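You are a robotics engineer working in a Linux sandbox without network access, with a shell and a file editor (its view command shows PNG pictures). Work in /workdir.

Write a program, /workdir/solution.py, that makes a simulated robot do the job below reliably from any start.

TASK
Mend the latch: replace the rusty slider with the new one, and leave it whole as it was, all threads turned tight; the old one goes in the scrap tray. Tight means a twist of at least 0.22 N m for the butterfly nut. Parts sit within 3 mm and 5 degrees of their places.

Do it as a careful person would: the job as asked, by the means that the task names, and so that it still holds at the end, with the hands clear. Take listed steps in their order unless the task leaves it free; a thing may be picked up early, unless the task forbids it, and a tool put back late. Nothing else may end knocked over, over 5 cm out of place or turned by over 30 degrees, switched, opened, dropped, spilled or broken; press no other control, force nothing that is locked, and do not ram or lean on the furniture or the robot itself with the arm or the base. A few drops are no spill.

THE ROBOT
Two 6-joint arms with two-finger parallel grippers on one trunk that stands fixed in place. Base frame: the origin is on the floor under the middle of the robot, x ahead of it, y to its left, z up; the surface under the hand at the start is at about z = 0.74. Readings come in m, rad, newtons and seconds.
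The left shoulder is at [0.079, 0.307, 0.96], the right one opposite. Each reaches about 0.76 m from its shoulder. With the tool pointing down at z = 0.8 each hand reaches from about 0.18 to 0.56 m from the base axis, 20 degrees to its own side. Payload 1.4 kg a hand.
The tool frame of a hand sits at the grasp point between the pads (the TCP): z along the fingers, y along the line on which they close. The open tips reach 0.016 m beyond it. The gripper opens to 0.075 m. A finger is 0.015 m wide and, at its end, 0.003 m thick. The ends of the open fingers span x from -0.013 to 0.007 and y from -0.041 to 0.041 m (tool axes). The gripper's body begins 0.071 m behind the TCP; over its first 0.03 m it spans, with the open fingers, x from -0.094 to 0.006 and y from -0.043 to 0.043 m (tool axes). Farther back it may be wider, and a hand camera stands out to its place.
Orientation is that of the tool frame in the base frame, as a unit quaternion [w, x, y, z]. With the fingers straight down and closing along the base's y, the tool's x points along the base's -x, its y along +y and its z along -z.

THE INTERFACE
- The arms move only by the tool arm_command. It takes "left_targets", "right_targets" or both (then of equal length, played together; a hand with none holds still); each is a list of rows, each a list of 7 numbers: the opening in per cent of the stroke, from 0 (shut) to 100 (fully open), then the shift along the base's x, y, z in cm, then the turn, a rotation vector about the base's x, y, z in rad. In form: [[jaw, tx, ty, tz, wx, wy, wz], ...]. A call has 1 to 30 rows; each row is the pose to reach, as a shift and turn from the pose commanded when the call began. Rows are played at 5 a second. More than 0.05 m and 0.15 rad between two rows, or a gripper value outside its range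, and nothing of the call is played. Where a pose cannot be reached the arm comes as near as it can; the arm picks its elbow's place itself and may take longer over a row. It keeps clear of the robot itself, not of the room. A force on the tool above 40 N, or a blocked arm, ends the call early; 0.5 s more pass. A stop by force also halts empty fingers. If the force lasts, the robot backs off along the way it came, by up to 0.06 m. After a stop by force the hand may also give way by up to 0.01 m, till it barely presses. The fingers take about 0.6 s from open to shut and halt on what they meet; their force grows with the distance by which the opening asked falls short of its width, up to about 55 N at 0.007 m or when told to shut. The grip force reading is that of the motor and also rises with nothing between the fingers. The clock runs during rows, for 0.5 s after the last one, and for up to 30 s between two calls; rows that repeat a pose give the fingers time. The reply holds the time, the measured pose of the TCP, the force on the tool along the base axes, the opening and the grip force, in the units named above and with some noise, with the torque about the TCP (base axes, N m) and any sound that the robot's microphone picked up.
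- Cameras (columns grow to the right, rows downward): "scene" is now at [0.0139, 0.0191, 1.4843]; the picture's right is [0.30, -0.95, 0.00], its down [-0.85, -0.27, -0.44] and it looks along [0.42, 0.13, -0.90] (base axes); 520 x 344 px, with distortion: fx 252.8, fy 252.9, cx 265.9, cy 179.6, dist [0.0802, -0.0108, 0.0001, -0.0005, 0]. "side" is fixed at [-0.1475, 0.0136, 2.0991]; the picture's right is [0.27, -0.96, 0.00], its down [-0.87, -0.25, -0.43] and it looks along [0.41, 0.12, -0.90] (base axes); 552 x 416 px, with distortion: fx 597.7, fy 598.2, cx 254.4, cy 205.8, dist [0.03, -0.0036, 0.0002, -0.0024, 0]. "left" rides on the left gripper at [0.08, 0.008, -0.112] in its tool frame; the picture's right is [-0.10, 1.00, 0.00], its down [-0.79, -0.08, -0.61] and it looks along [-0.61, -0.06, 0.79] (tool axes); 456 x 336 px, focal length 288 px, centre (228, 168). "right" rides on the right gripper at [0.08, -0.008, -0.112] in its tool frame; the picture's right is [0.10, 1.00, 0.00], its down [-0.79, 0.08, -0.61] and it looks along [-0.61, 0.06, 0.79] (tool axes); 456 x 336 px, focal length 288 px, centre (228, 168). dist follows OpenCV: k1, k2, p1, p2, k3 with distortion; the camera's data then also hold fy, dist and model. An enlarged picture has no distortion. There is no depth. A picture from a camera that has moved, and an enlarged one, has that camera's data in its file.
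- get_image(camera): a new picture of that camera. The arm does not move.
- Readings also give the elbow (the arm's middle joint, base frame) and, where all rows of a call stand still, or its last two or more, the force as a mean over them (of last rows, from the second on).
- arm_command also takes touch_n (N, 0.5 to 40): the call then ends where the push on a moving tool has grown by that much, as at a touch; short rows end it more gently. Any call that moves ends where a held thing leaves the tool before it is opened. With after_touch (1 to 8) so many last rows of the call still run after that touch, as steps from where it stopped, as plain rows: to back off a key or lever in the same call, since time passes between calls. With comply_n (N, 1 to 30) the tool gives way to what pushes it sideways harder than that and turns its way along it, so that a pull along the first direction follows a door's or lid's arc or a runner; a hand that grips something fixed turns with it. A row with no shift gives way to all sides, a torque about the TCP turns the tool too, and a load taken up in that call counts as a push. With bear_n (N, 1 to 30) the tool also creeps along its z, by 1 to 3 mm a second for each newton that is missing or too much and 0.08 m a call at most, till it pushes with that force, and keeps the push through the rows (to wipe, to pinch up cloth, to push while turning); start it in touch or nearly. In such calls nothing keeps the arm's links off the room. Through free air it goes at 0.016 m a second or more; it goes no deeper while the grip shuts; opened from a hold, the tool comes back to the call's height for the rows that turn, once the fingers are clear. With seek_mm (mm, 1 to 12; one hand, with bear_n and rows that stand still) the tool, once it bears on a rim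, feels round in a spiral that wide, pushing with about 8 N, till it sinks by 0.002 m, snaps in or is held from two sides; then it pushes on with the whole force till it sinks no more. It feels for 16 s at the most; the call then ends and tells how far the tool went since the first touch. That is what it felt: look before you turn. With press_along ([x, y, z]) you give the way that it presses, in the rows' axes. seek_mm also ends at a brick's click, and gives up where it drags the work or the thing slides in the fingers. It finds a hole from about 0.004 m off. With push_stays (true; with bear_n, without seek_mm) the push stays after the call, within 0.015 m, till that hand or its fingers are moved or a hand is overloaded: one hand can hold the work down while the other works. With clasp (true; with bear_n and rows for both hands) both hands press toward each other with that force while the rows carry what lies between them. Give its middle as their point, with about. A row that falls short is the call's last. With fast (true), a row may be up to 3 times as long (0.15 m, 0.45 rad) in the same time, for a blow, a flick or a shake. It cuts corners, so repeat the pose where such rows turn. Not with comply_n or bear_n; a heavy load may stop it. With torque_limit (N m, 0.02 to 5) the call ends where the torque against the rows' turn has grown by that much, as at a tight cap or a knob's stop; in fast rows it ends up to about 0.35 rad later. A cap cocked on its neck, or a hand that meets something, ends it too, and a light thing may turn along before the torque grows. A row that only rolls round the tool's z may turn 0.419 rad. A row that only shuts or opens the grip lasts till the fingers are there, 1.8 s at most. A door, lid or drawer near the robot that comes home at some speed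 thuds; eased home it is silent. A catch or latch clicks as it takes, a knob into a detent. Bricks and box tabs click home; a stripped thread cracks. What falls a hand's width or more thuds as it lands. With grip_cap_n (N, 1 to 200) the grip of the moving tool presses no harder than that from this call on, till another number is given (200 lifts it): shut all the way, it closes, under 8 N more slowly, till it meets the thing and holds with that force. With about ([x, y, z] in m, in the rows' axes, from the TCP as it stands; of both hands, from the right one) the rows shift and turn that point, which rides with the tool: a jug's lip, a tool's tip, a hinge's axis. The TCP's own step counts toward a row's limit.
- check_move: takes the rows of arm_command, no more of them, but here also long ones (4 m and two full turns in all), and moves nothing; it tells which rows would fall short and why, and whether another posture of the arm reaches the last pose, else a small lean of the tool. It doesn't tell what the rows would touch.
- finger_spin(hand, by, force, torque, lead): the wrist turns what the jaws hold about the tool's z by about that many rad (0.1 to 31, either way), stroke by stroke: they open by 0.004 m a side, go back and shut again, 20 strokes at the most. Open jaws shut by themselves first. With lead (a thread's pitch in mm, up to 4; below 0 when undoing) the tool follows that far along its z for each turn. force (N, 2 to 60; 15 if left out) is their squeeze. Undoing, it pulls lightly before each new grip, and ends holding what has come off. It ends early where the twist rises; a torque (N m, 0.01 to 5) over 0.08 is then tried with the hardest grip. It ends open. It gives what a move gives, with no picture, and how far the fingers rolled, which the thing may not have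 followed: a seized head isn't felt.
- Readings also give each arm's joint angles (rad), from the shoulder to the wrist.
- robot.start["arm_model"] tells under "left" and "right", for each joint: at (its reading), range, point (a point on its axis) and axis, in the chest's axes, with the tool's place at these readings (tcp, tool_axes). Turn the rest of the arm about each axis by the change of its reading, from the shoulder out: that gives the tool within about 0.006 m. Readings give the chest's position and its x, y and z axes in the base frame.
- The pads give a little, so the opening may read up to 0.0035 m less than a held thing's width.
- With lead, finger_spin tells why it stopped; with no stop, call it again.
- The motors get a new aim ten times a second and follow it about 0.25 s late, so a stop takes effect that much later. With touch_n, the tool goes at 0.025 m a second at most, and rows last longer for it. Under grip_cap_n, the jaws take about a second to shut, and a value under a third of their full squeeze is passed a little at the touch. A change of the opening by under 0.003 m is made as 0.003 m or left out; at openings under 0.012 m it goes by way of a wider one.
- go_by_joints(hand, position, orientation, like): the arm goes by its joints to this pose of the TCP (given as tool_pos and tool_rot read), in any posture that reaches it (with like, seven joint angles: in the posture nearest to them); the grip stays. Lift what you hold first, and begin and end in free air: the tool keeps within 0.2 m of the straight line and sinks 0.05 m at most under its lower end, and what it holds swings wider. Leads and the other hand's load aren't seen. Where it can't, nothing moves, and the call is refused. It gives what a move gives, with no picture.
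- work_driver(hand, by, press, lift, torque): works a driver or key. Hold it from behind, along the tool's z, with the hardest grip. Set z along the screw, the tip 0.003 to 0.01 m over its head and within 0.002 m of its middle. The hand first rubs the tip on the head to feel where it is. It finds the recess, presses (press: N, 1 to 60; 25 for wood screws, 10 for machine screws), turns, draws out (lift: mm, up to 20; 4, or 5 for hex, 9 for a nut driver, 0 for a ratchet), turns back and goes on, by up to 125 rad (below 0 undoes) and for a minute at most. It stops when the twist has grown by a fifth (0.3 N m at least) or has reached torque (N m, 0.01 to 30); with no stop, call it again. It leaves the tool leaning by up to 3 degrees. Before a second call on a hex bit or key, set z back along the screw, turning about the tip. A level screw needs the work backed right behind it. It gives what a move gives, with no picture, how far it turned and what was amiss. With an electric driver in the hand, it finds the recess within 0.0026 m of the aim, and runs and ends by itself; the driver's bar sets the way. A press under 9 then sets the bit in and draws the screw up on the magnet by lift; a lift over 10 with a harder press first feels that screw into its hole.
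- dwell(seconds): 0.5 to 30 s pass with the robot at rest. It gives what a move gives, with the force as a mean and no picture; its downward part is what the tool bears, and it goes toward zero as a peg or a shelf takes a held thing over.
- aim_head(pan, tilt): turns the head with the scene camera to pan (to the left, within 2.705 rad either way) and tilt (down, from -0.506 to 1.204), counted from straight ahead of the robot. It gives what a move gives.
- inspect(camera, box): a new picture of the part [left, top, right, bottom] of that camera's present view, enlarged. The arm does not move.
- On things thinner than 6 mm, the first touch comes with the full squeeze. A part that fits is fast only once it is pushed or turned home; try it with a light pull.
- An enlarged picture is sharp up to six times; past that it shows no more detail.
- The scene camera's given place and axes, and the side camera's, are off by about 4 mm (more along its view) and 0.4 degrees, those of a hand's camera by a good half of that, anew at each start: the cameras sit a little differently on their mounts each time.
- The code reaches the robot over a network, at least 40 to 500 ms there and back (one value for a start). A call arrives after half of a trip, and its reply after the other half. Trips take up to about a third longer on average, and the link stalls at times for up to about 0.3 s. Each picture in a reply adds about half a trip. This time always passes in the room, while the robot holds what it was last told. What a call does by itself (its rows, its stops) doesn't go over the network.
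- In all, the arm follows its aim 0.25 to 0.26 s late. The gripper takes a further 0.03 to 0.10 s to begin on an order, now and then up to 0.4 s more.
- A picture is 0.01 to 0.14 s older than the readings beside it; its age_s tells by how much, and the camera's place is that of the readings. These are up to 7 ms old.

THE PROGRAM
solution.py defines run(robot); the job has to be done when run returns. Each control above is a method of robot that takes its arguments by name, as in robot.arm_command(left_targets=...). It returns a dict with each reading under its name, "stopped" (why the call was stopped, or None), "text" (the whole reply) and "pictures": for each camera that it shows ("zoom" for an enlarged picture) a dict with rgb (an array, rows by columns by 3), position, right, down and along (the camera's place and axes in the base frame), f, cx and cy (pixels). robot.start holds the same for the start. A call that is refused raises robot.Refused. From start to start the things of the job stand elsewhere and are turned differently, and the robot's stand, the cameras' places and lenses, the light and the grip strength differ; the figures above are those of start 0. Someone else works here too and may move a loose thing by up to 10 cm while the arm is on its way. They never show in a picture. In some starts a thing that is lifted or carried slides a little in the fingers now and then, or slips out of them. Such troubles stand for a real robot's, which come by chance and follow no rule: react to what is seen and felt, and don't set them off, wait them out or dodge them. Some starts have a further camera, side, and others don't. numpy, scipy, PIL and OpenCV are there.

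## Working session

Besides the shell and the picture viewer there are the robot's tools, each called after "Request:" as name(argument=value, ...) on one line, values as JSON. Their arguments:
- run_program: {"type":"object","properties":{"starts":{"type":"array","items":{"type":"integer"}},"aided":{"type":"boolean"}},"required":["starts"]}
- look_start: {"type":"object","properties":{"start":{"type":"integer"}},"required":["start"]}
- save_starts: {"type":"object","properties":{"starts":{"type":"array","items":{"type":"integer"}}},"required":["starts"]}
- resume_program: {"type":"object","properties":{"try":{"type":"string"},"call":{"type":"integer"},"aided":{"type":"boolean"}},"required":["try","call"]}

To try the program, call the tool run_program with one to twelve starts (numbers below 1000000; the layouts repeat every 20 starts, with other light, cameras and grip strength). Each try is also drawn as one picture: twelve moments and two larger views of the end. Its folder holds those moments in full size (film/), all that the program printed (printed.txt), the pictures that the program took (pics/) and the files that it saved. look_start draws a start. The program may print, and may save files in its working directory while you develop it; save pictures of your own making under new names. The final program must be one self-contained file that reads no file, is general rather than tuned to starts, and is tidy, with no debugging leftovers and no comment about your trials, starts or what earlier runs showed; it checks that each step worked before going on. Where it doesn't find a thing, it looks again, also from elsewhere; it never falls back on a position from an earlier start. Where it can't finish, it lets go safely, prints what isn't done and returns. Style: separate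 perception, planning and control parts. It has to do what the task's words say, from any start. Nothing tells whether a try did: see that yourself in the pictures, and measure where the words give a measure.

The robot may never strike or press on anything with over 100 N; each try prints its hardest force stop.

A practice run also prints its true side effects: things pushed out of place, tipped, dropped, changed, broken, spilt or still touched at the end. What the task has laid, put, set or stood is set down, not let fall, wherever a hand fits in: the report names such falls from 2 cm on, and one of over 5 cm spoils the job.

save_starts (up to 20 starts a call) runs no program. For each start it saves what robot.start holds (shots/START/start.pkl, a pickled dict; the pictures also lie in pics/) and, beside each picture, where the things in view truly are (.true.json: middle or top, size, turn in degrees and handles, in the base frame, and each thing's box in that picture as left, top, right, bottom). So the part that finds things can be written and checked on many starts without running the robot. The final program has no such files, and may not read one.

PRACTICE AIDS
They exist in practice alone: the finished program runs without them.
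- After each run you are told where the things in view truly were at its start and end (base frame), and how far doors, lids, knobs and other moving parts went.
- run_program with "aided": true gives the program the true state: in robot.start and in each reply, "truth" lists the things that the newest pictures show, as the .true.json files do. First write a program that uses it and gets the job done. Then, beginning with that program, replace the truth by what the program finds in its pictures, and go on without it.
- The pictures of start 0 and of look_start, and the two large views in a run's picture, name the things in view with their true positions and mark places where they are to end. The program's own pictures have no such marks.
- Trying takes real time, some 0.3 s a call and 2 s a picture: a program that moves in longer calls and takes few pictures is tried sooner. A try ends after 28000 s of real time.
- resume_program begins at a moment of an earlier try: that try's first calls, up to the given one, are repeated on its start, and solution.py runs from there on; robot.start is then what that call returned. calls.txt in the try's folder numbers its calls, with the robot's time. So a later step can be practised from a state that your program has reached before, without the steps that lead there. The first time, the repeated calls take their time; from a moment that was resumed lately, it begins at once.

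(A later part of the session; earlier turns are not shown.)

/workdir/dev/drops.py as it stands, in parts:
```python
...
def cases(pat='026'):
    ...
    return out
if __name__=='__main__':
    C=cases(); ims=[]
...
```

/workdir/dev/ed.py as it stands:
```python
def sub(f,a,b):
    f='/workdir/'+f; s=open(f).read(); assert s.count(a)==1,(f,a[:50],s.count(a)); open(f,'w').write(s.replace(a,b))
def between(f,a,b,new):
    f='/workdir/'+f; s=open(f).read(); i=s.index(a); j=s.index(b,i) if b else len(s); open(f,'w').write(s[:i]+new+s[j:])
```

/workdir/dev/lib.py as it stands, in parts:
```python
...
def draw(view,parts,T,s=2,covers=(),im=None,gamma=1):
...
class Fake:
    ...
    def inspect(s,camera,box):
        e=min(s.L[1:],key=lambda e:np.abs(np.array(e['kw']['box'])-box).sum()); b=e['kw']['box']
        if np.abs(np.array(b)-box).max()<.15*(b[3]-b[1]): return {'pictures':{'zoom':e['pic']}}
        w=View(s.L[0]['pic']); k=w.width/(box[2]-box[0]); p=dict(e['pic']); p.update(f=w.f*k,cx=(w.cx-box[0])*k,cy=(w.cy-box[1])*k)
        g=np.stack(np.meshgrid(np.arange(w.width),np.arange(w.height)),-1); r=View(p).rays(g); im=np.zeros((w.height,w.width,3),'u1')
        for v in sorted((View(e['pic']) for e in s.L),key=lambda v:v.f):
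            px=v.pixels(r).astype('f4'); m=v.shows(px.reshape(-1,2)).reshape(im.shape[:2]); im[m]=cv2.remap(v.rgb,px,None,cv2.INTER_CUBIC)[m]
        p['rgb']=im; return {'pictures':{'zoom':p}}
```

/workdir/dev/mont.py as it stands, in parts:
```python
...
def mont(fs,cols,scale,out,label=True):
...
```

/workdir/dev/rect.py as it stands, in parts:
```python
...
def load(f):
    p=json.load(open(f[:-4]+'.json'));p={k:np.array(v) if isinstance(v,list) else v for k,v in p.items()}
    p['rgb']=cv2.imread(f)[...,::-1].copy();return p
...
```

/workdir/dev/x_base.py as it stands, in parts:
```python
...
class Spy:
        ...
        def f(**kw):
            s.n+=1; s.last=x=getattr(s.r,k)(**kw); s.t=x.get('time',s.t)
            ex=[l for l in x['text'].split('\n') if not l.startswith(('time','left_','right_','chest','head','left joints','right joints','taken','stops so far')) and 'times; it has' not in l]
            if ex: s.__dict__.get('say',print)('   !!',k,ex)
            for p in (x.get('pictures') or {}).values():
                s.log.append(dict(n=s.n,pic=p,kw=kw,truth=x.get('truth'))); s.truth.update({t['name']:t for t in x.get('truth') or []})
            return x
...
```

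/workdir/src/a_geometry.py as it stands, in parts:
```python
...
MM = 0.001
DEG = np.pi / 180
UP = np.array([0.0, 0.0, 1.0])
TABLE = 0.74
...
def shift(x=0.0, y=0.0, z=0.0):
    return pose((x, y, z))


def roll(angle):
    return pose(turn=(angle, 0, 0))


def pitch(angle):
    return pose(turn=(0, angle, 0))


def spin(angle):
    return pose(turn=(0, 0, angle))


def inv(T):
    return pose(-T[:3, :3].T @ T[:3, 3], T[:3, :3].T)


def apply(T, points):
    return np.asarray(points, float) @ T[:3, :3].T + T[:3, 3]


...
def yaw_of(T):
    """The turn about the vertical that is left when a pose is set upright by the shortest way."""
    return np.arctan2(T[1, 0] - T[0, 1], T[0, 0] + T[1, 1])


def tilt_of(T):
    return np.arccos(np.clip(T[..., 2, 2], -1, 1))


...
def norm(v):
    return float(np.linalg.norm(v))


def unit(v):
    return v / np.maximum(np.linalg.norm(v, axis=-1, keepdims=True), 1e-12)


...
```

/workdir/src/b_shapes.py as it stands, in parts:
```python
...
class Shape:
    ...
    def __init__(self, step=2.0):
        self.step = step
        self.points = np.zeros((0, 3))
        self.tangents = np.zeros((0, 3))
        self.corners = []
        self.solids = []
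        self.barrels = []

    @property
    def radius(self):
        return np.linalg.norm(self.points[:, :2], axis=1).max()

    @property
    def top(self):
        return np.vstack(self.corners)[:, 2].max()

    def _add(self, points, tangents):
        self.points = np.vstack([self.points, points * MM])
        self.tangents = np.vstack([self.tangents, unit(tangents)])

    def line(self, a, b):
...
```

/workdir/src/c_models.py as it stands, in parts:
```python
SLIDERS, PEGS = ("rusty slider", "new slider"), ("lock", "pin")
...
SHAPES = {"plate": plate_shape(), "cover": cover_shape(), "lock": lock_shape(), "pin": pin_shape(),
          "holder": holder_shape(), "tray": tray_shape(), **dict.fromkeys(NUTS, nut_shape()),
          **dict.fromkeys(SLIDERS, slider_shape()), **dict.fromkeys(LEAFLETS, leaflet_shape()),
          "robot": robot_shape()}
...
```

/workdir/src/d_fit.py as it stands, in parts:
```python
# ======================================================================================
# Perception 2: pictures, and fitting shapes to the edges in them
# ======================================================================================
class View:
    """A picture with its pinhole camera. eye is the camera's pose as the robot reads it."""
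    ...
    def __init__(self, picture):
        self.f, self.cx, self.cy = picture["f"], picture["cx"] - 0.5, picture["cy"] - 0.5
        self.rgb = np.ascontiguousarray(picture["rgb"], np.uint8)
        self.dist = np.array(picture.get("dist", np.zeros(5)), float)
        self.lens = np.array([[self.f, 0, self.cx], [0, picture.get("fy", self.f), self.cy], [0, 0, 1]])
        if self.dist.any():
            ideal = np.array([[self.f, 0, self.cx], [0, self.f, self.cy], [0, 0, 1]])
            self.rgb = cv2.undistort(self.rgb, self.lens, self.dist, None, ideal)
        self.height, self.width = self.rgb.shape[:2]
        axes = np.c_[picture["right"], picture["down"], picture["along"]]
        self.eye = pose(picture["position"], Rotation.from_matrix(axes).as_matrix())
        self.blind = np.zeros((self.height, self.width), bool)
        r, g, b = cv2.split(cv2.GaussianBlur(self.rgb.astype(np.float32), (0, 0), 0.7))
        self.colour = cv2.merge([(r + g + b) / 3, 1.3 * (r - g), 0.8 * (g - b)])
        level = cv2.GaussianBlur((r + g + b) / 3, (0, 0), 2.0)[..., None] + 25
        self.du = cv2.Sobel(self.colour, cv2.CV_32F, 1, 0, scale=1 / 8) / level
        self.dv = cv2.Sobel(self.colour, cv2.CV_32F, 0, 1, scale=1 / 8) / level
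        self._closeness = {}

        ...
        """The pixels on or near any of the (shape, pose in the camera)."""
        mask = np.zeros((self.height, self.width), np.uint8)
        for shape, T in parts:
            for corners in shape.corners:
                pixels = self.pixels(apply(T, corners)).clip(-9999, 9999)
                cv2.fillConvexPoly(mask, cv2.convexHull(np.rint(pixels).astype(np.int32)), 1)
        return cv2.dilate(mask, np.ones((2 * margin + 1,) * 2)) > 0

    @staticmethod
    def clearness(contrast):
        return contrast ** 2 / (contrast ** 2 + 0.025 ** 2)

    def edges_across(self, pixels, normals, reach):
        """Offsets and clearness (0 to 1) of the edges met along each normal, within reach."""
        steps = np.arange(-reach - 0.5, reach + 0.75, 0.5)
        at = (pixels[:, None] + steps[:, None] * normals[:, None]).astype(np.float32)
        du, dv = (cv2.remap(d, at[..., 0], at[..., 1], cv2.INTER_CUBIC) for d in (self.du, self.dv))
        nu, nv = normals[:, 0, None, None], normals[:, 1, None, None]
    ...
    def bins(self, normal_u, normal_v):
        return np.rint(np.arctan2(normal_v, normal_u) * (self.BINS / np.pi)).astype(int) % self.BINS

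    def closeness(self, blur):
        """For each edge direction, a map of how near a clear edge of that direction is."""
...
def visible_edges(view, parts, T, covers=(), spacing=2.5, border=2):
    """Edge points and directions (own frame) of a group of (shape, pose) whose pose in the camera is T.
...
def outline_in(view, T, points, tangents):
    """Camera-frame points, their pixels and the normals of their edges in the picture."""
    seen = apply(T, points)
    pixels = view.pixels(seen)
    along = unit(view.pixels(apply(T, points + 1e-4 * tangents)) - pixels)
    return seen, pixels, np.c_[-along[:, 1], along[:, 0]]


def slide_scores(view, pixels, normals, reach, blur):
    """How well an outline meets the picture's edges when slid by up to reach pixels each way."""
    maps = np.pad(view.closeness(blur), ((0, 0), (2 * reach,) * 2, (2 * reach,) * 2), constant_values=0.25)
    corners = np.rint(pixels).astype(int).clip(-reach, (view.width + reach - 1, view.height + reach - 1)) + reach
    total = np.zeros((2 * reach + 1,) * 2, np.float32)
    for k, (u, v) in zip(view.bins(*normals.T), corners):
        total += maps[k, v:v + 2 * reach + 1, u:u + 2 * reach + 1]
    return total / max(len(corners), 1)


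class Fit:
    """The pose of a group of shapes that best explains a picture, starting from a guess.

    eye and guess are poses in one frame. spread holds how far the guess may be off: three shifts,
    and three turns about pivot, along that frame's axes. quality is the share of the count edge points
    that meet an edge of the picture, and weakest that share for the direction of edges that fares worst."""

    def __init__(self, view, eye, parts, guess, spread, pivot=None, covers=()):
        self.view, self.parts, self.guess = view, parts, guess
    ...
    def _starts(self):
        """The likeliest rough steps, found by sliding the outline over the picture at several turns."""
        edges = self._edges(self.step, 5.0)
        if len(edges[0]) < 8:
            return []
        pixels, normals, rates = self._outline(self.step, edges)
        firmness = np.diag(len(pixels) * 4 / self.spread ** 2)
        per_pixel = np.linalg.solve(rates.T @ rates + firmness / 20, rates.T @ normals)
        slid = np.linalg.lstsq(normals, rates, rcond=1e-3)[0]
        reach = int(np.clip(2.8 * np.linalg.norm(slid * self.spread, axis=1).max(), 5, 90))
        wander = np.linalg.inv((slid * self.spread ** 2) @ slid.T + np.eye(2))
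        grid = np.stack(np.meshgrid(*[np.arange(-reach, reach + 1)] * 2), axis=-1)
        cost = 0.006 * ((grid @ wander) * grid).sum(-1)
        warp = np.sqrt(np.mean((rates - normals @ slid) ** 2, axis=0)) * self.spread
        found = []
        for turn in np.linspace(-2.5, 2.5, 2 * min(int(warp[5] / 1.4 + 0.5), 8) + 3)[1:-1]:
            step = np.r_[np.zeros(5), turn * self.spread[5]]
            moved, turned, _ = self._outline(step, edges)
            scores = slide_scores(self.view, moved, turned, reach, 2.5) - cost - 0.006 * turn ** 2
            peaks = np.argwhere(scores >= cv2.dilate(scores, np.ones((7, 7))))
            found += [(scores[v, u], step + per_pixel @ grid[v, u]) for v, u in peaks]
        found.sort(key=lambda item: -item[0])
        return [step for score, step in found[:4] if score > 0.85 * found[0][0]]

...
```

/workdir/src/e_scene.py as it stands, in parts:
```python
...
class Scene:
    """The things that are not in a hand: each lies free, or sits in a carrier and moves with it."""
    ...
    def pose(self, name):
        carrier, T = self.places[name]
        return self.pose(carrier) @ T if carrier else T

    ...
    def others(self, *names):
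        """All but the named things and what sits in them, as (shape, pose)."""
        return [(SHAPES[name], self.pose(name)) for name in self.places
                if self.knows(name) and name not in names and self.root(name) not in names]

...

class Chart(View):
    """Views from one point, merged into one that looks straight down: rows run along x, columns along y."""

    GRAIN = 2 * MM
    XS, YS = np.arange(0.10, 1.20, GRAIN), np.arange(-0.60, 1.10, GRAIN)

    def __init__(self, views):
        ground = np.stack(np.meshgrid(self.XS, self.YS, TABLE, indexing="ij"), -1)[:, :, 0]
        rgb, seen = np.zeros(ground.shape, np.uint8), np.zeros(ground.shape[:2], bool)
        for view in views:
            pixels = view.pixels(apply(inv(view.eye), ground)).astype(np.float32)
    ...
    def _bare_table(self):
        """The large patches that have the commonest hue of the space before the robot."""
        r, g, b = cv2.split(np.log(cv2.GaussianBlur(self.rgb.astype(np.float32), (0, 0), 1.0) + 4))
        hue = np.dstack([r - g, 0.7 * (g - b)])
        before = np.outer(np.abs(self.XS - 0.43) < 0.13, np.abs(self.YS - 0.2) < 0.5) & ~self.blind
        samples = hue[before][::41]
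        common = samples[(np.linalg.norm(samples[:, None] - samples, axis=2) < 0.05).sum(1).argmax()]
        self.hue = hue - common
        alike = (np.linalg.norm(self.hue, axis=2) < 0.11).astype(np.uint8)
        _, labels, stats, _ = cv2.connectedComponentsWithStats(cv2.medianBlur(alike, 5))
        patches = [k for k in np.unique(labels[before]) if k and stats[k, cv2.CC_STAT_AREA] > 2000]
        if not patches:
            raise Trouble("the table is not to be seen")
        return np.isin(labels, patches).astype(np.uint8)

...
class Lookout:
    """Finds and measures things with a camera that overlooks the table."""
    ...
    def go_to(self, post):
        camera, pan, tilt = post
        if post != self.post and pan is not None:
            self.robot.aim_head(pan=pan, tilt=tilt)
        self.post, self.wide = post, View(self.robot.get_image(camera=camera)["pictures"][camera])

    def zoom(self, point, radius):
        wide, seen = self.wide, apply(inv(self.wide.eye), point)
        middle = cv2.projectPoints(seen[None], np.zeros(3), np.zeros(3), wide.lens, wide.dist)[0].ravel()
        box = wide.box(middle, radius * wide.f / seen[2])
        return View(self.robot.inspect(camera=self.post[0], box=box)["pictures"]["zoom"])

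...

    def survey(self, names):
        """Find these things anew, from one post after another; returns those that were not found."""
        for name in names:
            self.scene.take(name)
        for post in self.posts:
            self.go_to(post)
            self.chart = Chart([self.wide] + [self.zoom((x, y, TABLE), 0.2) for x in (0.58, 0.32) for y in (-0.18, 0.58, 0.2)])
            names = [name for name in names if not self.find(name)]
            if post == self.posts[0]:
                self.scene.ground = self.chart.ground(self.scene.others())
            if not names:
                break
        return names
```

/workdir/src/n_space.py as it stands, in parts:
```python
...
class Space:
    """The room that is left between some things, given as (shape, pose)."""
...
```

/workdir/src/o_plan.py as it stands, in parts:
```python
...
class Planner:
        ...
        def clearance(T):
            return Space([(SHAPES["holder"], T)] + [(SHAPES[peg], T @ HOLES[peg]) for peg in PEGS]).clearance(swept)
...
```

View /workdir/v/a.png

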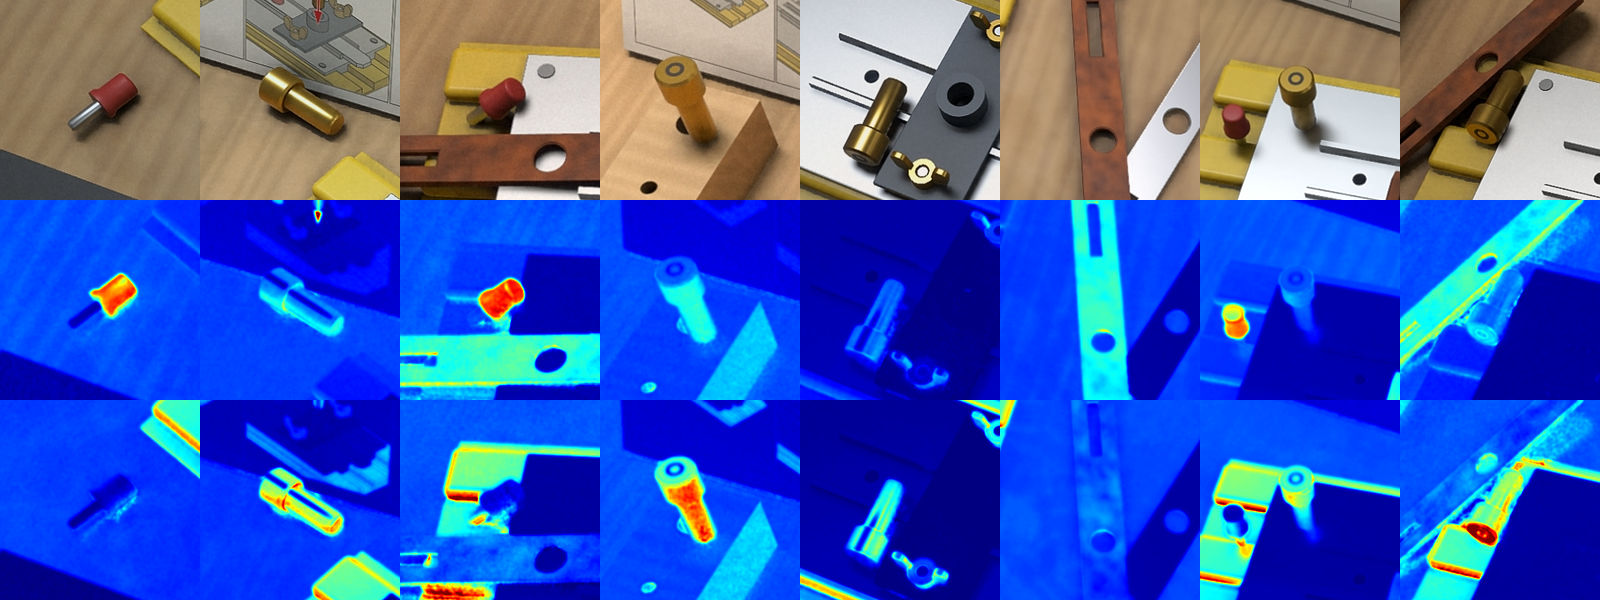

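```bash
cd /workdir/dev; python3 - <<'E'
from ed import *
open('/workdir/src/c_models.py','a').write('''
# The colour of each part, as ranges of redness and yellowness, and points of it that show that colour.
COLOURS = {"lock": ((0, 0.6), (0.33, 2)), "pin": ((0.55, 2), (-1, 0.35)),
           "rusty slider": ((0.3, 0.8), (0.05, 0.5)), "new slider": ((-1, 0.11), (-1, 0.13))}
HEARTS = {"lock": np.outer(np.arange(28, 48, 3), UP * MM), "pin": np.outer(np.arange(23, 37, 3), UP * MM),
          **dict.fromkeys(SLIDERS, np.array(list(itertools.product(range(-90, 100, 12), (-10, 10), [6]))) * MM)}
''')
sub('src/b_shapes.py','''    def _add(self''','''    @property
    def middle(self):
        return (self.points.min(0) + self.points.max(0)) / 2

    def _add(self''')
sub('src/d_fit.py','''        level = cv2.GaussianBlur((r''','''        self.hue = cv2.GaussianBlur(np.dstack([np.log((r + 4) / (g + 4)), 0.7 * np.log((g + 4) / (b + 4))]), (0, 0), 0.7)
        level = cv2.GaussianBlur((r''')
sub('src/d_fit.py','''    @staticmethod
    def clearness''','''    def coloured(self, name):
        """A map that is 1 where the picture has a part's colour."""
        low, high = np.transpose(COLOURS[name])
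        return ((self.hue > low) & (self.hue < high)).all(2).astype(np.float32)

    @staticmethod
    def clearness''')
between('src/d_fit.py','def slide_scores','class Fit','''def slid_means(maps, layers, pixels, reach):
    """The mean of the maps' values at some pixels, each in its own layer, when slid by up to reach pixels each way."""
    total = np.zeros((2 * reach + 1,) * 2, np.float32)
    for k, (u, v) in zip(layers, np.rint(pixels).astype(int) - reach):
        part = maps[k, max(v, 0):max(v + len(total), 0), max(u, 0):max(u + len(total), 0)]
        total[max(-v, 0):, max(-u, 0):][:part.shape[0], :part.shape[1]] += part - 0.25
    return total / max(len(pixels), 1) + 0.25


def edge_scores(view, pixels, normals, reach):
    """How well an outline meets the picture's edges when it is slid about."""
    return slid_means(view.closeness(2.5), view.bins(*normals.T), pixels, reach)


def colour_scores(view, name, T, reach=0):
    """How much of a part, at pose T in the camera, shows its colour when it is slid about."""
    return slid_means(view.coloured(name)[None], itertools.repeat(0), view.pixels(apply(T, HEARTS[name])), reach)


''')
sub('src/d_fit.py','slide_scores(self.view, moved, turned, reach, 2.5)','edge_scores(self.view, moved, turned, reach)')
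sub('src/e_scene.py','''        r, g, b = cv2.split(np.log(cv2.GaussianBlur(self.rgb.astype(np.float32), (0, 0), 1.0) + 4))
        hue = np.dstack([r - g, 0.7 * (g - b)])
''','')
sub('src/e_scene.py','samples = hue[before]','samples = self.hue[before]')
sub('src/e_scene.py','''        self.hue = hue - common
''','''        self.hue = self.hue - common
''')
sub('src/e_scene.py','''

class Chart(View):''','''

class Search:
    """Finds a part that has slipped, and may stand, lean or lie on anything."""

    def __init__(self, scene, name):
        self.scene, self.name, self.shape = scene, name, SHAPES[name]
        self.space = Space(scene.others(name))

    def attitudes(self, near):
        if self.name in SLIDERS:
            turns = np.array(list(itertools.product(range(-24, 25, 3), (-13, 0, 13), (-18, 0, 18)))) * DEG
            return [spin(yaw_of(near) + yaw) @ pitch(nod) @ roll(heel) for yaw, nod, heel in turns]
        return [spin(2 * np.pi * k / count) @ pitch(tilt * DEG)
                for tilt, count in ((0, 1), (20, 8), (40, 14), (60, 20), (80, 24), (95, 24)) for k in range(count)]

    def landed(self, T, eye):
        """The pose T, moved along the line of sight to where the part first rests on something."""
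        ray, points = unit(apply(T, self.shape.middle) - eye[:3, 3]), apply(T, np.vstack([self.shape.points, np.zeros(3)]))
        to_table = (TABLE - points[:, 2].min()) / ray[2]
        way = to_table + 60 * MM / ray[2]
        while way < to_table:
            room = self.space.clearance(points + way * ray + UP * MM) + 1 * MM
            if room < 0.2 * MM:
                return shift(*(way + 1.8 * MM / ray[2]) * ray) @ T
            way += room
        return shift(*to_table * ray) @ T

    def guesses(self, view, eye, near, reach):
        """Poses within reach of another one, the likeliest first."""
        middle, found = apply(near, self.shape.middle), []
        scale = apply(inv(eye), middle)[2] / view.f
        reach = int(reach / scale)
        for turn in self.attitudes(near):
            T = shift(*middle) @ turn @ shift(*-self.shape.middle)
            _, pixels, normals = outline_in(view, inv(eye) @ T, *visible_edges(view, [(self.shape, np.eye(4))], inv(eye) @ T, spacing=4.0))
            scores = edge_scores(view, pixels, normals, reach) * np.minimum(1, 1.5 * colour_scores(view, self.name, inv(eye) @ T, reach))
            for v, u in np.argwhere((scores >= cv2.dilate(scores, np.ones((21, 21)))) & (scores > max(0.3, 0.8 * scores.max()))):
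                found.append((scores[v, u], shift(*eye[:3, :2] @ (u - reach, v - reach) * scale) @ T))
        return [T for _, T in sorted(found, key=lambda item: -item[0])]

    def fit(self, view, eye, near, reach, covers=()):
        """The best fit's quality, and its pose."""
        spread = [2 * MM] * 3 + [7 * DEG, 7 * DEG, 7 * DEG if self.name in PEGS else 1 * DEG]
        guesses = [self.landed(T, eye) for T in self.guesses(view, eye, near, reach)[:6]]
        fits = [Fit(view, eye, [(self.shape, np.eye(4))], T, spread, apply(T, self.shape.middle), covers) for T in guesses]
        return max(((fit.quality, self.landed(fit.pose, eye)) for fit in fits), key=lambda item: item[0], default=(0.0, near))


class Chart(View):''')
sub('src/e_scene.py','''    def survey(self, names):''','''    def search(self, name, near):
        """Look for a part in any attitude around the pose where it last was: the fit's quality, and the pose."""
        search, middle, places = Search(self.scene, name), SHAPES[name].middle, []
        near = shift(z=TABLE + 30 * MM - apply(near, middle)[2]) @ near
        view, best = self.zoom(apply(near, middle), 0.17), (0.0, near)
        for guess in search.guesses(view, view.eye, near, 0.25 if name in PEGS else 0.06):
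            if len(places) < 4 and best[0] < self.SURE and all(norm(apply(guess, middle) - place) > 25 * MM for place in places):
                places.append(apply(guess, middle))
                guess = search.landed(guess, view.eye)
                close = self.zoom(apply(guess, middle), SHAPES[name].radius + 10 * MM)
                best = max(best, search.fit(close, close.eye, guess, 12 * MM), key=lambda item: item[0])
        return best

    def survey(self, names):''')
E
cat > srch.py <<'E'
from lib import *
C=pickle.load(open('/tmp/cases.pkl','rb'))
def setup(c):
    sc=Scene(); sc.places=dict(c['places']); fk=Fake.__new__(Fake); fk.L=c['pics']; fk.start={'pictures':{'scene':0}}
    fk.inspect=lambda camera,box,f=fk.inspect:f(camera,box)
    lk=Lookout(fk,sc); lk.go_to(lk.posts[0]); return lk
if __name__=='__main__':
  ims=[]
  for k in map(int,sys.argv[1:]) if sys.argv[1:] else range(len(C)):
    c=C[k]; lk=setup(c); n=c['name']; t=time.time(); q,T=lk.search(n,c['T']); P=apply(T,np.vstack(SHAPES[n].corners))
    m=apply(T,SHAPES[n].middle); print(k,n[:5],'q%.2f'%q,(m-c['t']['centre'])*1000,'tilt %.0f/%d'%(tilt_of(T)/DEG,c['t']['tilt']),'%.0fs'%(time.time()-t))
    v=View(c['pics'][-1]['pic']); im=draw(v,[(SHAPES[n],np.eye(4))],inv(v.eye)@T,1 if n in SLIDERS else 1.3)
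    im=cv2.resize(im[:,88:432],(250,250),interpolation=cv2.INTER_AREA) if n in SLIDERS else im[98:348,213:463].copy(); cv2.putText(im,str(k),(3,14),0,.5,(0,0,255)); ims.append(im)
  mont(ims,7,1,'/workdir/v/a.png')
E
sed -i 's/if np.abs(np.array(b)-box).max()<.15\*(b\[3\]-b\[1\])/if np.abs(np.array(b)-box).max()<.08*(b[3]-b[1])/' lib.py
python3 srch.py | paste - -
```

```text
0 rusty q0.54 [-3.9 -5.9 13.5] tilt 13/14 5s	1 pin q0.52 [ 1.8 -2.5  0. ] tilt 85/95 6s
2 lock q0.58 [-0.6 -3.   2.2] tilt 78/83 3s	3 new s q0.80 [ 0.5 -1.3  1.5] tilt 2/0 4s
4 rusty q0.52 [-6.6 10.   4.8] tilt 9/8 10s	5 pin q0.52 [-10.2   5.9   8.8] tilt 35/32 6s
6 lock q0.65 [-4.5 11.2  1.5] tilt 0/0 4s	7 new s q0.74 [-6.4  9.2  2.7] tilt 10/0 4s
8 rusty q0.61 [-0.5 -1.   1.5] tilt 2/5 4s	9 pin q0.55 [-0.5  4.4 -1.1] tilt 57/53 3s
10 lock q0.65 [-1.   5.4  1.5] tilt 1/0 4s	11 new s q0.77 [-1.1  0.8  2. ] tilt 5/0 4s
12 rusty q0.55 [-15.2   6.2  -0.3] tilt 5/5 4s	13 pin q0.68 [-14.9   7.7   0.9] tilt 1/0 2s
14 lock q0.54 [-14.6   8.1  -0.6] tilt 93/94 4s	15 new s q0.62 [-14.9  10.1   5.1] tilt 4/0 4s
16 rusty q0.57 [-4.5  2.7 14.2] tilt 10/3 4s	17 pin q0.55 [ -8.  -13.5  18.9] tilt 2/0 2s
18 lock q0.67 [ 0.  -0.2  1.5] tilt 1/0 3s	19 rusty q0.54 [-12.   -4.7  20.2] tilt 28/23 3s
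20 pin q0.66 [ 1.2  1.6 -0.8] tilt 1/0 3s	21 lock q0.66 [1.1 0.7 1.5] tilt 0/0 3s
22 new s q0.69 [-0.8  1.3  1. ] tilt 3/0 4s	23 rusty q0.69 [ 0.8  2.6 -5.1] tilt 13/14 4s
24 pin q0.54 [-0.3 -1.3 -0.1] tilt 77/73 2s	25 lock q0.66 [-2.1 -0.2  0.3] tilt 84/84 3s
26 new s q0.67 [-1.  -1.5  0.6] tilt 9/7 5s	
```

```bash
cd /workdir; wc -l src/*.py dev/*.py; cat src/r_arm.py
```

```text
    93 src/a_geometry.py
   106 src/b_shapes.py
   117 src/c_models.py
   232 src/d_fit.py
   262 src/e_scene.py
    48 src/f_handcam.py
    85 src/m_chain.py
    79 src/n_space.py
   155 src/o_plan.py
   116 src/r_arm.py
   358 src/s_hand.py
   162 src/t_job.py
    84 dev/ba.py
    42 dev/ba2.py
    44 dev/ba3.py
     4 dev/build.py
    25 dev/bundle.py
    16 dev/drops.py
     4 dev/ed.py
    18 dev/f1.py
    49 dev/f2.py
    26 dev/h1.py
    13 dev/h2.py
    43 dev/kin.py
    47 dev/lib.py
    35 dev/mock.py
    15 dev/mock_stubs.py
    14 dev/mont.py
    12 dev/pegs.py
    33 dev/plan_t.py
    19 dev/rect.py
    10 dev/refit.py
     9 dev/show.py
    14 dev/srch.py
     6 dev/t.py
    15 dev/x10.py
    21 dev/x11.py
    14 dev/x9.py
    20 dev/x_base.py
    35 dev/x_drop.py
    45 dev/x_log.py
  2545 total


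# ======================================================================================
# Control 1: one arm
# ======================================================================================

class Arm:
    """Moves a hand to true poses, though its joints are soft, stick, and are read with an error."""

    STROKE = 75 * MM
    STIFFNESS = np.array([80, 80, 80, 11, 11, 10])
    FAULTS = np.r_[np.array([0.6, 0.8, 1.2, 2.5, 1.5, 1.5]) * DEG, 5 * MM, 5 * MM, 3 * MM, [0.5 * DEG] * 3]
    MOST_TRIM = np.array([6 * MM] * 3 + [1.2 * DEG] * 3)
    WIGGLES = np.array([7, 16, 19, 13, 12, 9]) * 1e-3 * np.array(list(itertools.product((1, -1), repeat=6)))[:32]

    def __init__(self, robot, side):
        self.robot, self.side = robot, side
        start = robot.start
        self.chain = Chain(start["arm_model"][side], frame(start["chest position"], start["chest axes"]))
        self.note(start)
        self.command = self.read
        self.jaw = self.width
        self.faults = np.zeros(12)  # in units of FAULTS: what takes the hand from its reading to where it is seen
        self.trim = np.zeros(6)  # from where the unloaded hand comes to rest to its command
        self.burden = (0.0, np.zeros(3))  # the weight that the hand bears, and its point in the hand's frame
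        self.sounds = ""  # all that was heard since this was last emptied

    def note(self, reply):
        def value(name):
            return np.array(reply[f"{self.side}_{name}"], float)
        turn = Rotation.from_quat(np.roll(value("tool_rot"), -1)).as_matrix()
        self.read = pose(value("tool_pos"), turn) @ TOOL_TO_HAND
        self.width, self.force, self.torque = float(value("width")), value("ft_force"), value("ft_torque")

    def fault_effects(self, read):
        """How errors of the six joints, and of the scene as a whole, shift and turn the hand."""
        return np.c_[self.chain.jacobian(read), np.eye(6)] * self.FAULTS

    @property
    def pose(self):
        """Where the hand truly is, as far as is known."""
        return nudged(self.read, self.fault_effects(self.read) @ self.faults)

    def correct(self, true_pose):
        for _ in range(2):
            self.faults = self.faults + np.linalg.pinv(self.fault_effects(self.read)) @ gap(self.pose, true_pose)

    def give(self, T, force, point):
        """How far beyond pose T the hand has to aim to push upward with a force at a point of its frame."""
        jacobian = self.chain.jacobian(T)
        return jacobian @ (jacobian.T @ np.r_[UP, np.cross(T[:3, :3] @ point, UP)] * force / self.STIFFNESS)

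    def command_for(self, target):
        """The command under which the hand, with its burden, rests at a true pose."""
        aim = target
        for _ in range(3):
            aim = nudged(target, -self.fault_effects(aim) @ self.faults)
        return nudged(aim, self.trim + self.give(aim, *self.burden))

    def play(self, commands):
        for last in range(len(commands), 0, -25)[::-1]:
            rows, chunk = [], commands[max(0, last - 25):last]
            for command in chunk:
                step = gap(self.command @ inv(TOOL_TO_HAND), command @ inv(TOOL_TO_HAND))
                rows.append(np.r_[np.clip(100 * self.jaw / self.STROKE, 0, 100), 100 * step[:3], step[3:]].tolist())
            try:
                reply = self.robot.arm_command(**{f"{self.side}_targets": rows})
            except self.robot.Refused as refusal:
                raise Trouble(f"a move of the {self.side} arm was refused: {refusal}") from refusal
            self.note(reply)
            self.command = chunk[-1]
            self.sounds += "".join(line for line in reply["text"].splitlines() if line.startswith("heard"))
            if reply["stopped"] or "out of reach" in reply["text"]:
                self.command = self.read
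                raise Trouble(f"the {self.side} arm stopped: {reply['stopped'] or 'out of reach'}")

    def move(self, target, pace=20 * MM):
        """A plain move; it ends some millimetres off."""
        self.follow([(target, False)], pace)

    def follow(self, legs, pace):
        commands = [self.command]
        for target, swing in legs:
            commands += self.chain.between(commands[-1], self.command_for(target), pace, swing)
            commands += commands[-1:]
        self.play(commands[1:])

    def glide(self, *targets, pace=3 * MM):
        """An exact move: a wiggle, which leaves the finger ends nearly still, frees the joints from their friction."""
        commands = [self.command]
        for target in targets:
            commands += self.chain.between(commands[-1], self.command_for(target), pace)
        wiggles = self.WIGGLES @ self.chain.jacobian(commands[-1]).T
        wiggle = wiggles[np.linalg.norm(wiggles[:, :3], axis=1).argmin()]
        wiggle = wiggle * min(1, 0.027 / norm(wiggle[3:]))
        fading = [*2.7 * 0.86 ** np.arange(15), 0]
        sizes = [1.8] * len(commands[1:]) + fading
        commands = commands[1:] + commands[-1:] * len(fading)
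        self.play([nudged(command, wiggle * size * (-1) ** i) for i, (command, size) in enumerate(zip(commands, sizes))])

    def settle(self, target, within, pace=3 * MM):
        """Bring the hand, in free air, to a target, and learn the trim on the way."""
        for _ in range(3):
            self.glide(target, pace=pace)
            miss = gap(self.pose, target)
            size = norm(miss[:3] * (1, 1, 0.4))
            self.trim = np.clip(self.trim + miss * (0.7 if size > 2.5 * MM else 0.35), -self.MOST_TRIM, self.MOST_TRIM)
            if size < within:
                return
        if size > 4 * MM:
            self.trim = np.zeros(6)
            raise Trouble(f"something is in the {self.side} hand's way")

    def set_jaw(self, width):
        self.jaw = width
        self.play([self.command] * 3)
```

```bash
cd /workdir; cat src/s_hand.py
```

```text
# ======================================================================================
# Control 2: what a hand can do
# ======================================================================================

class Hand:
    """An arm with its camera and what it holds."""

    FAR, NEAR = 1.6, 0.6  # how doubtful the hand's pose is after a long and after a short move
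    TIGHT = 0.5  # N m as read, which leaves room for the joints' friction over the 0.22 N m that are asked

    def __init__(self, robot, side, scene):
        self.arm, self.scene = Arm(robot, side), scene
        self.camera = HandCamera(robot, side, self.arm.read)
        self.calibrated = self.camera.calibrate(self.arm.width)
        self.load = self.hold = self.grip = None  # the held thing, its pose in the hand's frame, and the grip on it
        self.railed = False  # whether the held thing is a slider that may reach under the cover
        self.parked = False

    # ---- looking

    def own_shapes(self):
        hand = self.arm.pose
        return [(gripper_shape(self.arm.width), hand)] + ([(SHAPES[self.load], hand @ self.hold)] if self.load else [])

    def look(self, name, doubt):
        """Correct the hand's pose by a look at a free-lying thing; returns the picture."""
        arm, scene, view = self.arm, self.scene, self.camera.view()
        arm.read = self.camera.reading(view)
        for wide in (doubt, 2 * doubt) if arm.faults.any() else (2.5, 4):
            seen = self.camera.locate(view, arm.pose, scene.group(name), scene.pose(name), wide, self.own_shapes() + scene.others(name))
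            if seen is not None:
                arm.correct(seen)
                return view
        raise Trouble(f"the {name} is not where it was")

    def look_at_part(self, name, spread):
        """Where a part sits in its carrier."""
        view = self.look(self.scene.carrier(name), self.NEAR)
        place = self.scene.measure(name, view, self.arm.pose @ self.camera.mount, spread, self.own_shapes())
        if place is None:
            raise Trouble(f"the {name} is not to be seen in its place")
        return place

    def feel_load(self):
        if self.load and self.arm.width < self.grip.width - 4 * MM:
            name = self.load
            self.unload()
            raise Trouble(f"the {name} has slipped from the fingers")

    def see_load(self):
        self.feel_load()
        hold = self.camera.in_fingers(self.load, self.hold, self.arm.width)
        if hold is None:
            raise Trouble(f"the {self.load} is not to be seen in the fingers")
        self.hold = hold

    # ---- moving

    def travel(self, target):
        arm = self.arm
        legs = Space(self.scene.others()).route(arm.chain, arm.pose, target, max(arm.jaw, arm.width if self.load else 0), self.load, self.hold)
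        self.parked = False
        arm.follow(legs, 20 * MM if self.load else 30 * MM)
        self.feel_load()

    def park(self):
        if not self.parked:
            self.travel(self.arm.chain.parked)
            self.parked = True

    @property
    def low(self):
        return self.arm.pose[2, 3] < TABLE + 55 * MM or not (self.load or self.arm.jaw)

    def rise(self):
        self.arm.move(shift(z=HOVER) @ self.arm.pose, 8 * MM)
        self.feel_load()

    def carrying(self, T, press=0.0, point=(0, 0, 0)):
        """The hand's aim that puts the load at a pose, where it presses down with a force at a point of its own."""
        hand = T @ inv(self.hold)
        return nudged(hand, self.arm.give(hand, -press, apply(self.hold, point)))

    def load_from(self, T):
        """The load's position in the frame T."""
        return (inv(T) @ self.arm.pose @ self.hold)[:3, 3]

    def bear(self):
        """From the next move on, bear the load's weight."""
        weight, point = WEIGHTS[self.load]
        self.arm.burden = (weight, apply(self.hold, point))

    def unload(self):
        self.load, self.railed, self.arm.burden = None, False, (0.0, np.zeros(3))

    # ---- taking and leaving

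    def reach_round(self, name, grip):
        """Bring the open fingers round a thing."""
        arm, scene = self.arm, self.scene
        root = scene.root(name)
        arm.jaw, self.grip = grip.opening, grip
        self.travel(shift(z=HOVER) @ scene.pose(name) @ grip.pose)
        self.calibrated = self.calibrated or self.camera.calibrate(arm.width)
        self.look(root, self.FAR)
        above = SHAPES[name].top - grip.pose[2, 3] + 4 * MM
        arm.settle(shift(z=min(above, 28 * MM)) @ scene.pose(name) @ grip.pose, 2.5 * MM, 8 * MM)
        if name in SLIDERS and root != name:
            scene.put(name, self.look_at_part(name, [5 * MM, 0.5 * MM, 0.3 * MM] + [0.2 * DEG] * 3), root)
        else:
            self.look(root, self.NEAR)
        self.centre_on(name)

    def centre_on(self, name):
        arm, target = self.arm, self.scene.pose(name) @ self.grip.pose
        arm.glide(target, pace=4 * MM)
        if norm(gap(arm.pose, target)[:2]) > 1.5 * MM:
            arm.glide(shift(*gap(arm.pose, target)[:2] / 2) @ target)
        if norm(gap(arm.pose, target)[:3]) > 6 * MM:
            raise Trouble(f"the fingers do not get round the {name}")

    def shut_on(self, name):
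        self.arm.set_jaw(0)
        if abs(self.arm.width - self.grip.width) > 3.5 * MM:
            raise Trouble(f"the fingers have missed the {name}")

    def take(self, name):
        """Shutting on a thing, the fingers bring it to their middle and square it with their faces."""
        self.shut_on(name)
        off = inv(self.arm.pose) @ self.scene.pose(name) @ self.grip.pose
        self.load, self.hold = name, shift(off[0, 3], 0, off[2, 3]) @ pitch(rotvec(off)[1]) @ inv(self.grip.pose)
        self.railed = name in SLIDERS and self.scene.carrier(name) == "plate"
        self.scene.take(name)
        self.bear()

    def let_go(self, opening=None):
        """Ease off, open the fingers and lift them clear."""
        arm = self.arm
        self.unload()
        arm.move(arm.pose, 5 * MM)
        arm.set_jaw(opening or self.grip.opening)
        self.rise()

    def leave(self, spot):
        self.feel_load()
        self.scene.put(self.load, spot.place, spot.carrier)
        self.let_go(opening_at(spot, self.grip))

    def break_off(self):
        """Get into free air after a trouble; a load that sits in rails or in a hole is left there."""
        self.arm.play([self.arm.command])
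        if self.load and self.arm.width < self.grip.width - 4 * MM:
            self.unload()
        if not self.load:
            return self.let_go() if self.low else None
        if self.railed:
            x = self.load_from(self.scene.pose("plate") @ SEATS[self.load])[0]
            return self.leave(Spot("plate", SEATS[self.load] @ shift(x)))
        for carrier, places in (("plate", SEATS), ("holder", HOLES)):
            if self.load in PEGS and self.scene.knows(carrier):
                x, y, z = self.load_from(self.scene.pose(carrier) @ places[self.load])
                if np.hypot(x, y) < 4 * MM and z < RIMS[self.load, carrier][0] / 2:
                    return self.leave(Spot(carrier, places[self.load] @ shift(z=max(z, 0))))
        return self.rise() if self.low else None

    def set_down(self, spot, T):
        """Lower the load onto a spot, at pose T, till it rests there."""
        arm = self.arm
        above = self.carrying(shift(z=HOVER) @ T)
        aside = shift(*apply(spin(yaw_of(above)), (-30 * MM, 0, 0)))  # from there the load does not hide the tray's rim
        self.travel(aside @ above if spot.carrier else above)
        self.see_load()
        if spot.carrier:
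            self.look(spot.carrier, self.FAR)
        arm.settle(self.carrying(shift(z=28 * MM) @ T), 3 * MM, 8 * MM)
        for depth in np.array([6, 13, 20]) * MM:
            arm.glide(self.carrying(shift(z=-depth) @ T), pace=4 * MM)
            self.feel_load()
            height = self.load_from(T)[2]
            if height > 3 * MM - depth:
                break
        if not 3 * MM - depth < height < 12 * MM:
            raise Trouble(f"the {self.load} does not come to rest where it should")
        self.leave_near(spot, T)

    def drag(self, spot):
        """Move the load along the table to a spot close by."""
        self.arm.glide(self.carrying(spot.place, 0.5))
        if norm(self.load_from(spot.place)) > 8 * MM:
            raise Trouble(f"the {self.load} does not move aside")
        self.leave_near(spot, spot.place)

    def leave_near(self, spot, T):
        off = inv(T) @ self.arm.pose @ self.hold
        self.leave(spot._replace(place=spot.place @ shift(*off[:2, 3]) @ spin(yaw_of(off))))

    # ---- lock and pin

    def draw_peg(self, carrier):
        """Pull the held peg straight out, and see that its carrier stays down."""
        arm, start = self.arm, self.arm.pose
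        for pull in np.array([12, 22, 34, 48]) * MM:
            arm.glide(shift(z=pull) @ start, pace=1.5 * MM)
            self.feel_load()
            if gap(start, arm.pose)[2] > pull / 2:
                break
        else:
            raise Trouble(f"the {self.load} does not come out")
        arm.glide(shift(z=max(pull, RIMS[self.load, carrier][0] + 10 * MM)) @ start, pace=2 * MM)
        self.see_load()
        self.look(carrier, self.NEAR)

    def pass_rim(self, T, rim, press):
        """Rest the peg's foot lightly on a rim and circle outward till it sinks in; tells whether it did."""
        self.feel_load()
        for inner, outer in np.array([(0, 0.1), (0.6, 1.9), (1.9, 3.2)]) * MM:
            spiral = [shift(r * np.cos(r / (0.16 * MM)), r * np.sin(r / (0.16 * MM)), -0.5 * MM) for r in np.arange(inner, outer, 0.1 * MM)]
            pressing = [self.carrying(step @ shift(z=rim) @ T, press) for step in (*spiral, shift(z=-0.5 * MM), shift(z=-5 * MM))]
            self.arm.glide(*([] if inner else [self.carrying(shift(z=rim) @ T)]), *pressing, pace=2 * MM)
            if self.load_from(T)[2] < rim - 3.5 * MM:
                return True
        return False

    def insert_peg(self, spot, T):
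        """Lead the held peg down its hole; where it stays on a rim, lift it, look again and try anew."""
        arm = self.arm
        self.travel(self.carrying(shift(z=HOVER) @ T))
        self.look(spot.carrier, self.FAR)
        for inner, rim in enumerate(RIMS[self.load, spot.carrier]):
            for attempt in range(4):
                if attempt or not inner:
                    arm.settle(self.carrying(shift(z=rim + 5 * MM) @ T), 2 * MM, 6 * MM)
                    self.see_load()
                    self.look(spot.carrier, self.NEAR)
                    arm.settle(self.carrying(shift(z=rim + 3.5 * MM) @ T), 1 * MM)
                if self.pass_rim(T, rim, 2.5 + attempt if inner else 1.2):
                    break
            else:
                raise Trouble(f"the {self.load} does not find its hole")
        self.sink(T)

    def sink(self, T):
        for press in (1, 3, 5):
            self.arm.glide(self.carrying(T), self.carrying(T, press), pace=2 * MM)
            if self.load_from(T)[2] < 8 * MM:
                return
        raise Trouble(f"the {self.load} sticks in its hole")

    def push_home(self, T):
        """Press the held peg into the latch till it snaps in, or harder than any push fit needs, and let it go."""
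        arm, name = self.arm, self.load
        home = shift(z=-self.load_from(T)[2]) @ arm.pose @ self.hold
        arm.sounds = ""
        for force in (8, 13, 18, 23, 27):
            arm.glide(self.carrying(home, force), pace=4 * MM)
            if "snap" in arm.sounds:
                break
        arm.move(self.carrying(home, 2), 4 * MM)
        self.leave(Spot("plate", SEATS[name]))
        if arm.sounds.rfind("pop") > arm.sounds.rfind("snap"):
            raise Trouble(f"the {name} has come loose again")

    # ---- sliders

    def shove(self, name, end):
        """Push a slider along its rails with one of the open fingers, so that it cannot be wedged."""
        arm, scene, grip = self.arm, self.scene, self.grip
        seat = scene.pose("plate") @ SEATS[name]
        here = (inv(seat) @ scene.pose(name))[0, 3]
        play = np.sign(end - here) * (arm.width - grip.width) / 2
        for stop in np.linspace(here, end, int(abs(end - here) / (28 * MM)) + 2)[1:]:
            arm.glide(seat @ shift(stop + play) @ grip.pose, pace=4 * MM)
            here = (inv(seat) @ arm.pose)[0, 3] - grip.pose[0, 3] - play
            scene.put(name, SEATS[name] @ shift(here), "plate")
            if abs(here - stop) > 10 * MM:
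                raise Trouble(f"the {name} does not slide")
        self.centre_on(name)

    def slide(self, seat, end, press=4.5):
        """Slide the held slider between its rails till it lies end from its seat."""
        arm, here = self.arm, self.load_from(seat)[0]
        for stop in np.linspace(here, end, int(abs(end - here) / (32 * MM)) + 2)[1:]:
            arm.glide(self.carrying(seat @ shift(stop), press, (max(0, -stop - 50 * MM) * 0.8, 0, 0)), pace=4 * MM)
            self.feel_load()
            if abs(self.load_from(seat)[0] - stop) > 10 * MM:
                arm.move(arm.pose, 5 * MM)
                return False
        return True

    def slide_to(self, seat, end, within):
        """Slide to the very point, against the friction that leaves the soft arm behind."""
        aim = end
        for _ in range(6):
            if not self.slide(seat, aim, 2.0):
                break
            miss = end - self.load_from(seat)[0]
            if abs(miss) < within:
                return
            aim += 0.8 * miss
        raise Trouble(f"the {self.load} does not slide")

    def draw_slider(self, seat):
        """Draw the held slider's tip from under the cover, see that it is clear, and lift it."""
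        for _ in range(3):
            self.slide_to(seat, -SLIDE, 3 * MM)
            self.look("plate", self.FAR)
            if self.load_from(seat)[0] < 4 * MM - SLIDE:
                self.railed = False
                return self.rise()
        raise Trouble(f"the {self.load} does not come clear of the cover")

    def enter_slider(self, seat):
        """Lay the held slider between the rails and push its tip under the cover, so far that it lies by itself."""
        arm, entry, tip = self.arm, seat @ shift(-SLIDE), np.array([100 * MM, 0, 0])
        self.travel(self.carrying(shift(z=HOVER) @ entry))
        self.see_load()
        self.look("plate", self.FAR)
        for sway in np.array([3, 6, 9]) * MM:
            arm.settle(self.carrying(shift(z=12 * MM) @ entry), 2 * MM, 6 * MM)
            self.see_load()
            self.look("plate", self.NEAR)
            arm.settle(self.carrying(shift(z=8 * MM) @ entry), 1 * MM)
            swaying = [entry] + [entry @ shift(0, side * sway, -2 * MM) for side in (1, -1, 0.5, -0.3, 0)]
            arm.glide(*(self.carrying(T, 1.0, tip) for T in swaying), pace=1.5 * MM)
            self.railed = True
            if self.slide(seat, -SLIDE + 24 * MM) and self.slide(seat, -SLIDE + 44 * MM):
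                return self.leave(Spot("plate", SEATS[self.load] @ shift(self.load_from(seat)[0])))
            self.slide_to(seat, -SLIDE - 2 * MM, 5 * MM)
            self.railed = False
        raise Trouble(f"the {self.load} does not go under the cover")

    def seat_slider(self, seat):
        """Slide the held slider to its place; the shut fingers tell where it is."""
        for _ in range(4):
            self.look("plate", self.NEAR)
            if abs(self.load_from(seat)[0]) < 0.7 * MM:
                return self.leave(Spot("plate", SEATS[self.load]))
            self.slide_to(seat, 0, 0.5 * MM)
        raise Trouble(f"the {self.load} does not come to its place")

    # ---- nuts

    def turn_nut(self, nut, grip):
        """One clockwise stroke on a nut; tells whether it ended tight."""
        arm = self.arm
        self.reach_round(nut, grip)
        self.shut_on(nut)
        start, axis = arm.pose, shift(*self.scene.pose(nut)[:3, 3])
        for angle in np.arange(0.08, 0.9, 0.06):
            arm.move(axis @ spin(-angle) @ inv(axis) @ start, 3 * MM)
            twist = arm.torque[2]
            if twist > self.TIGHT:
                break
        self.scene.put(nut, self.scene.places[nut][1] @ spin(gap(start, arm.pose)[5]), "plate")
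        self.let_go()
        return twist > self.TIGHT
```

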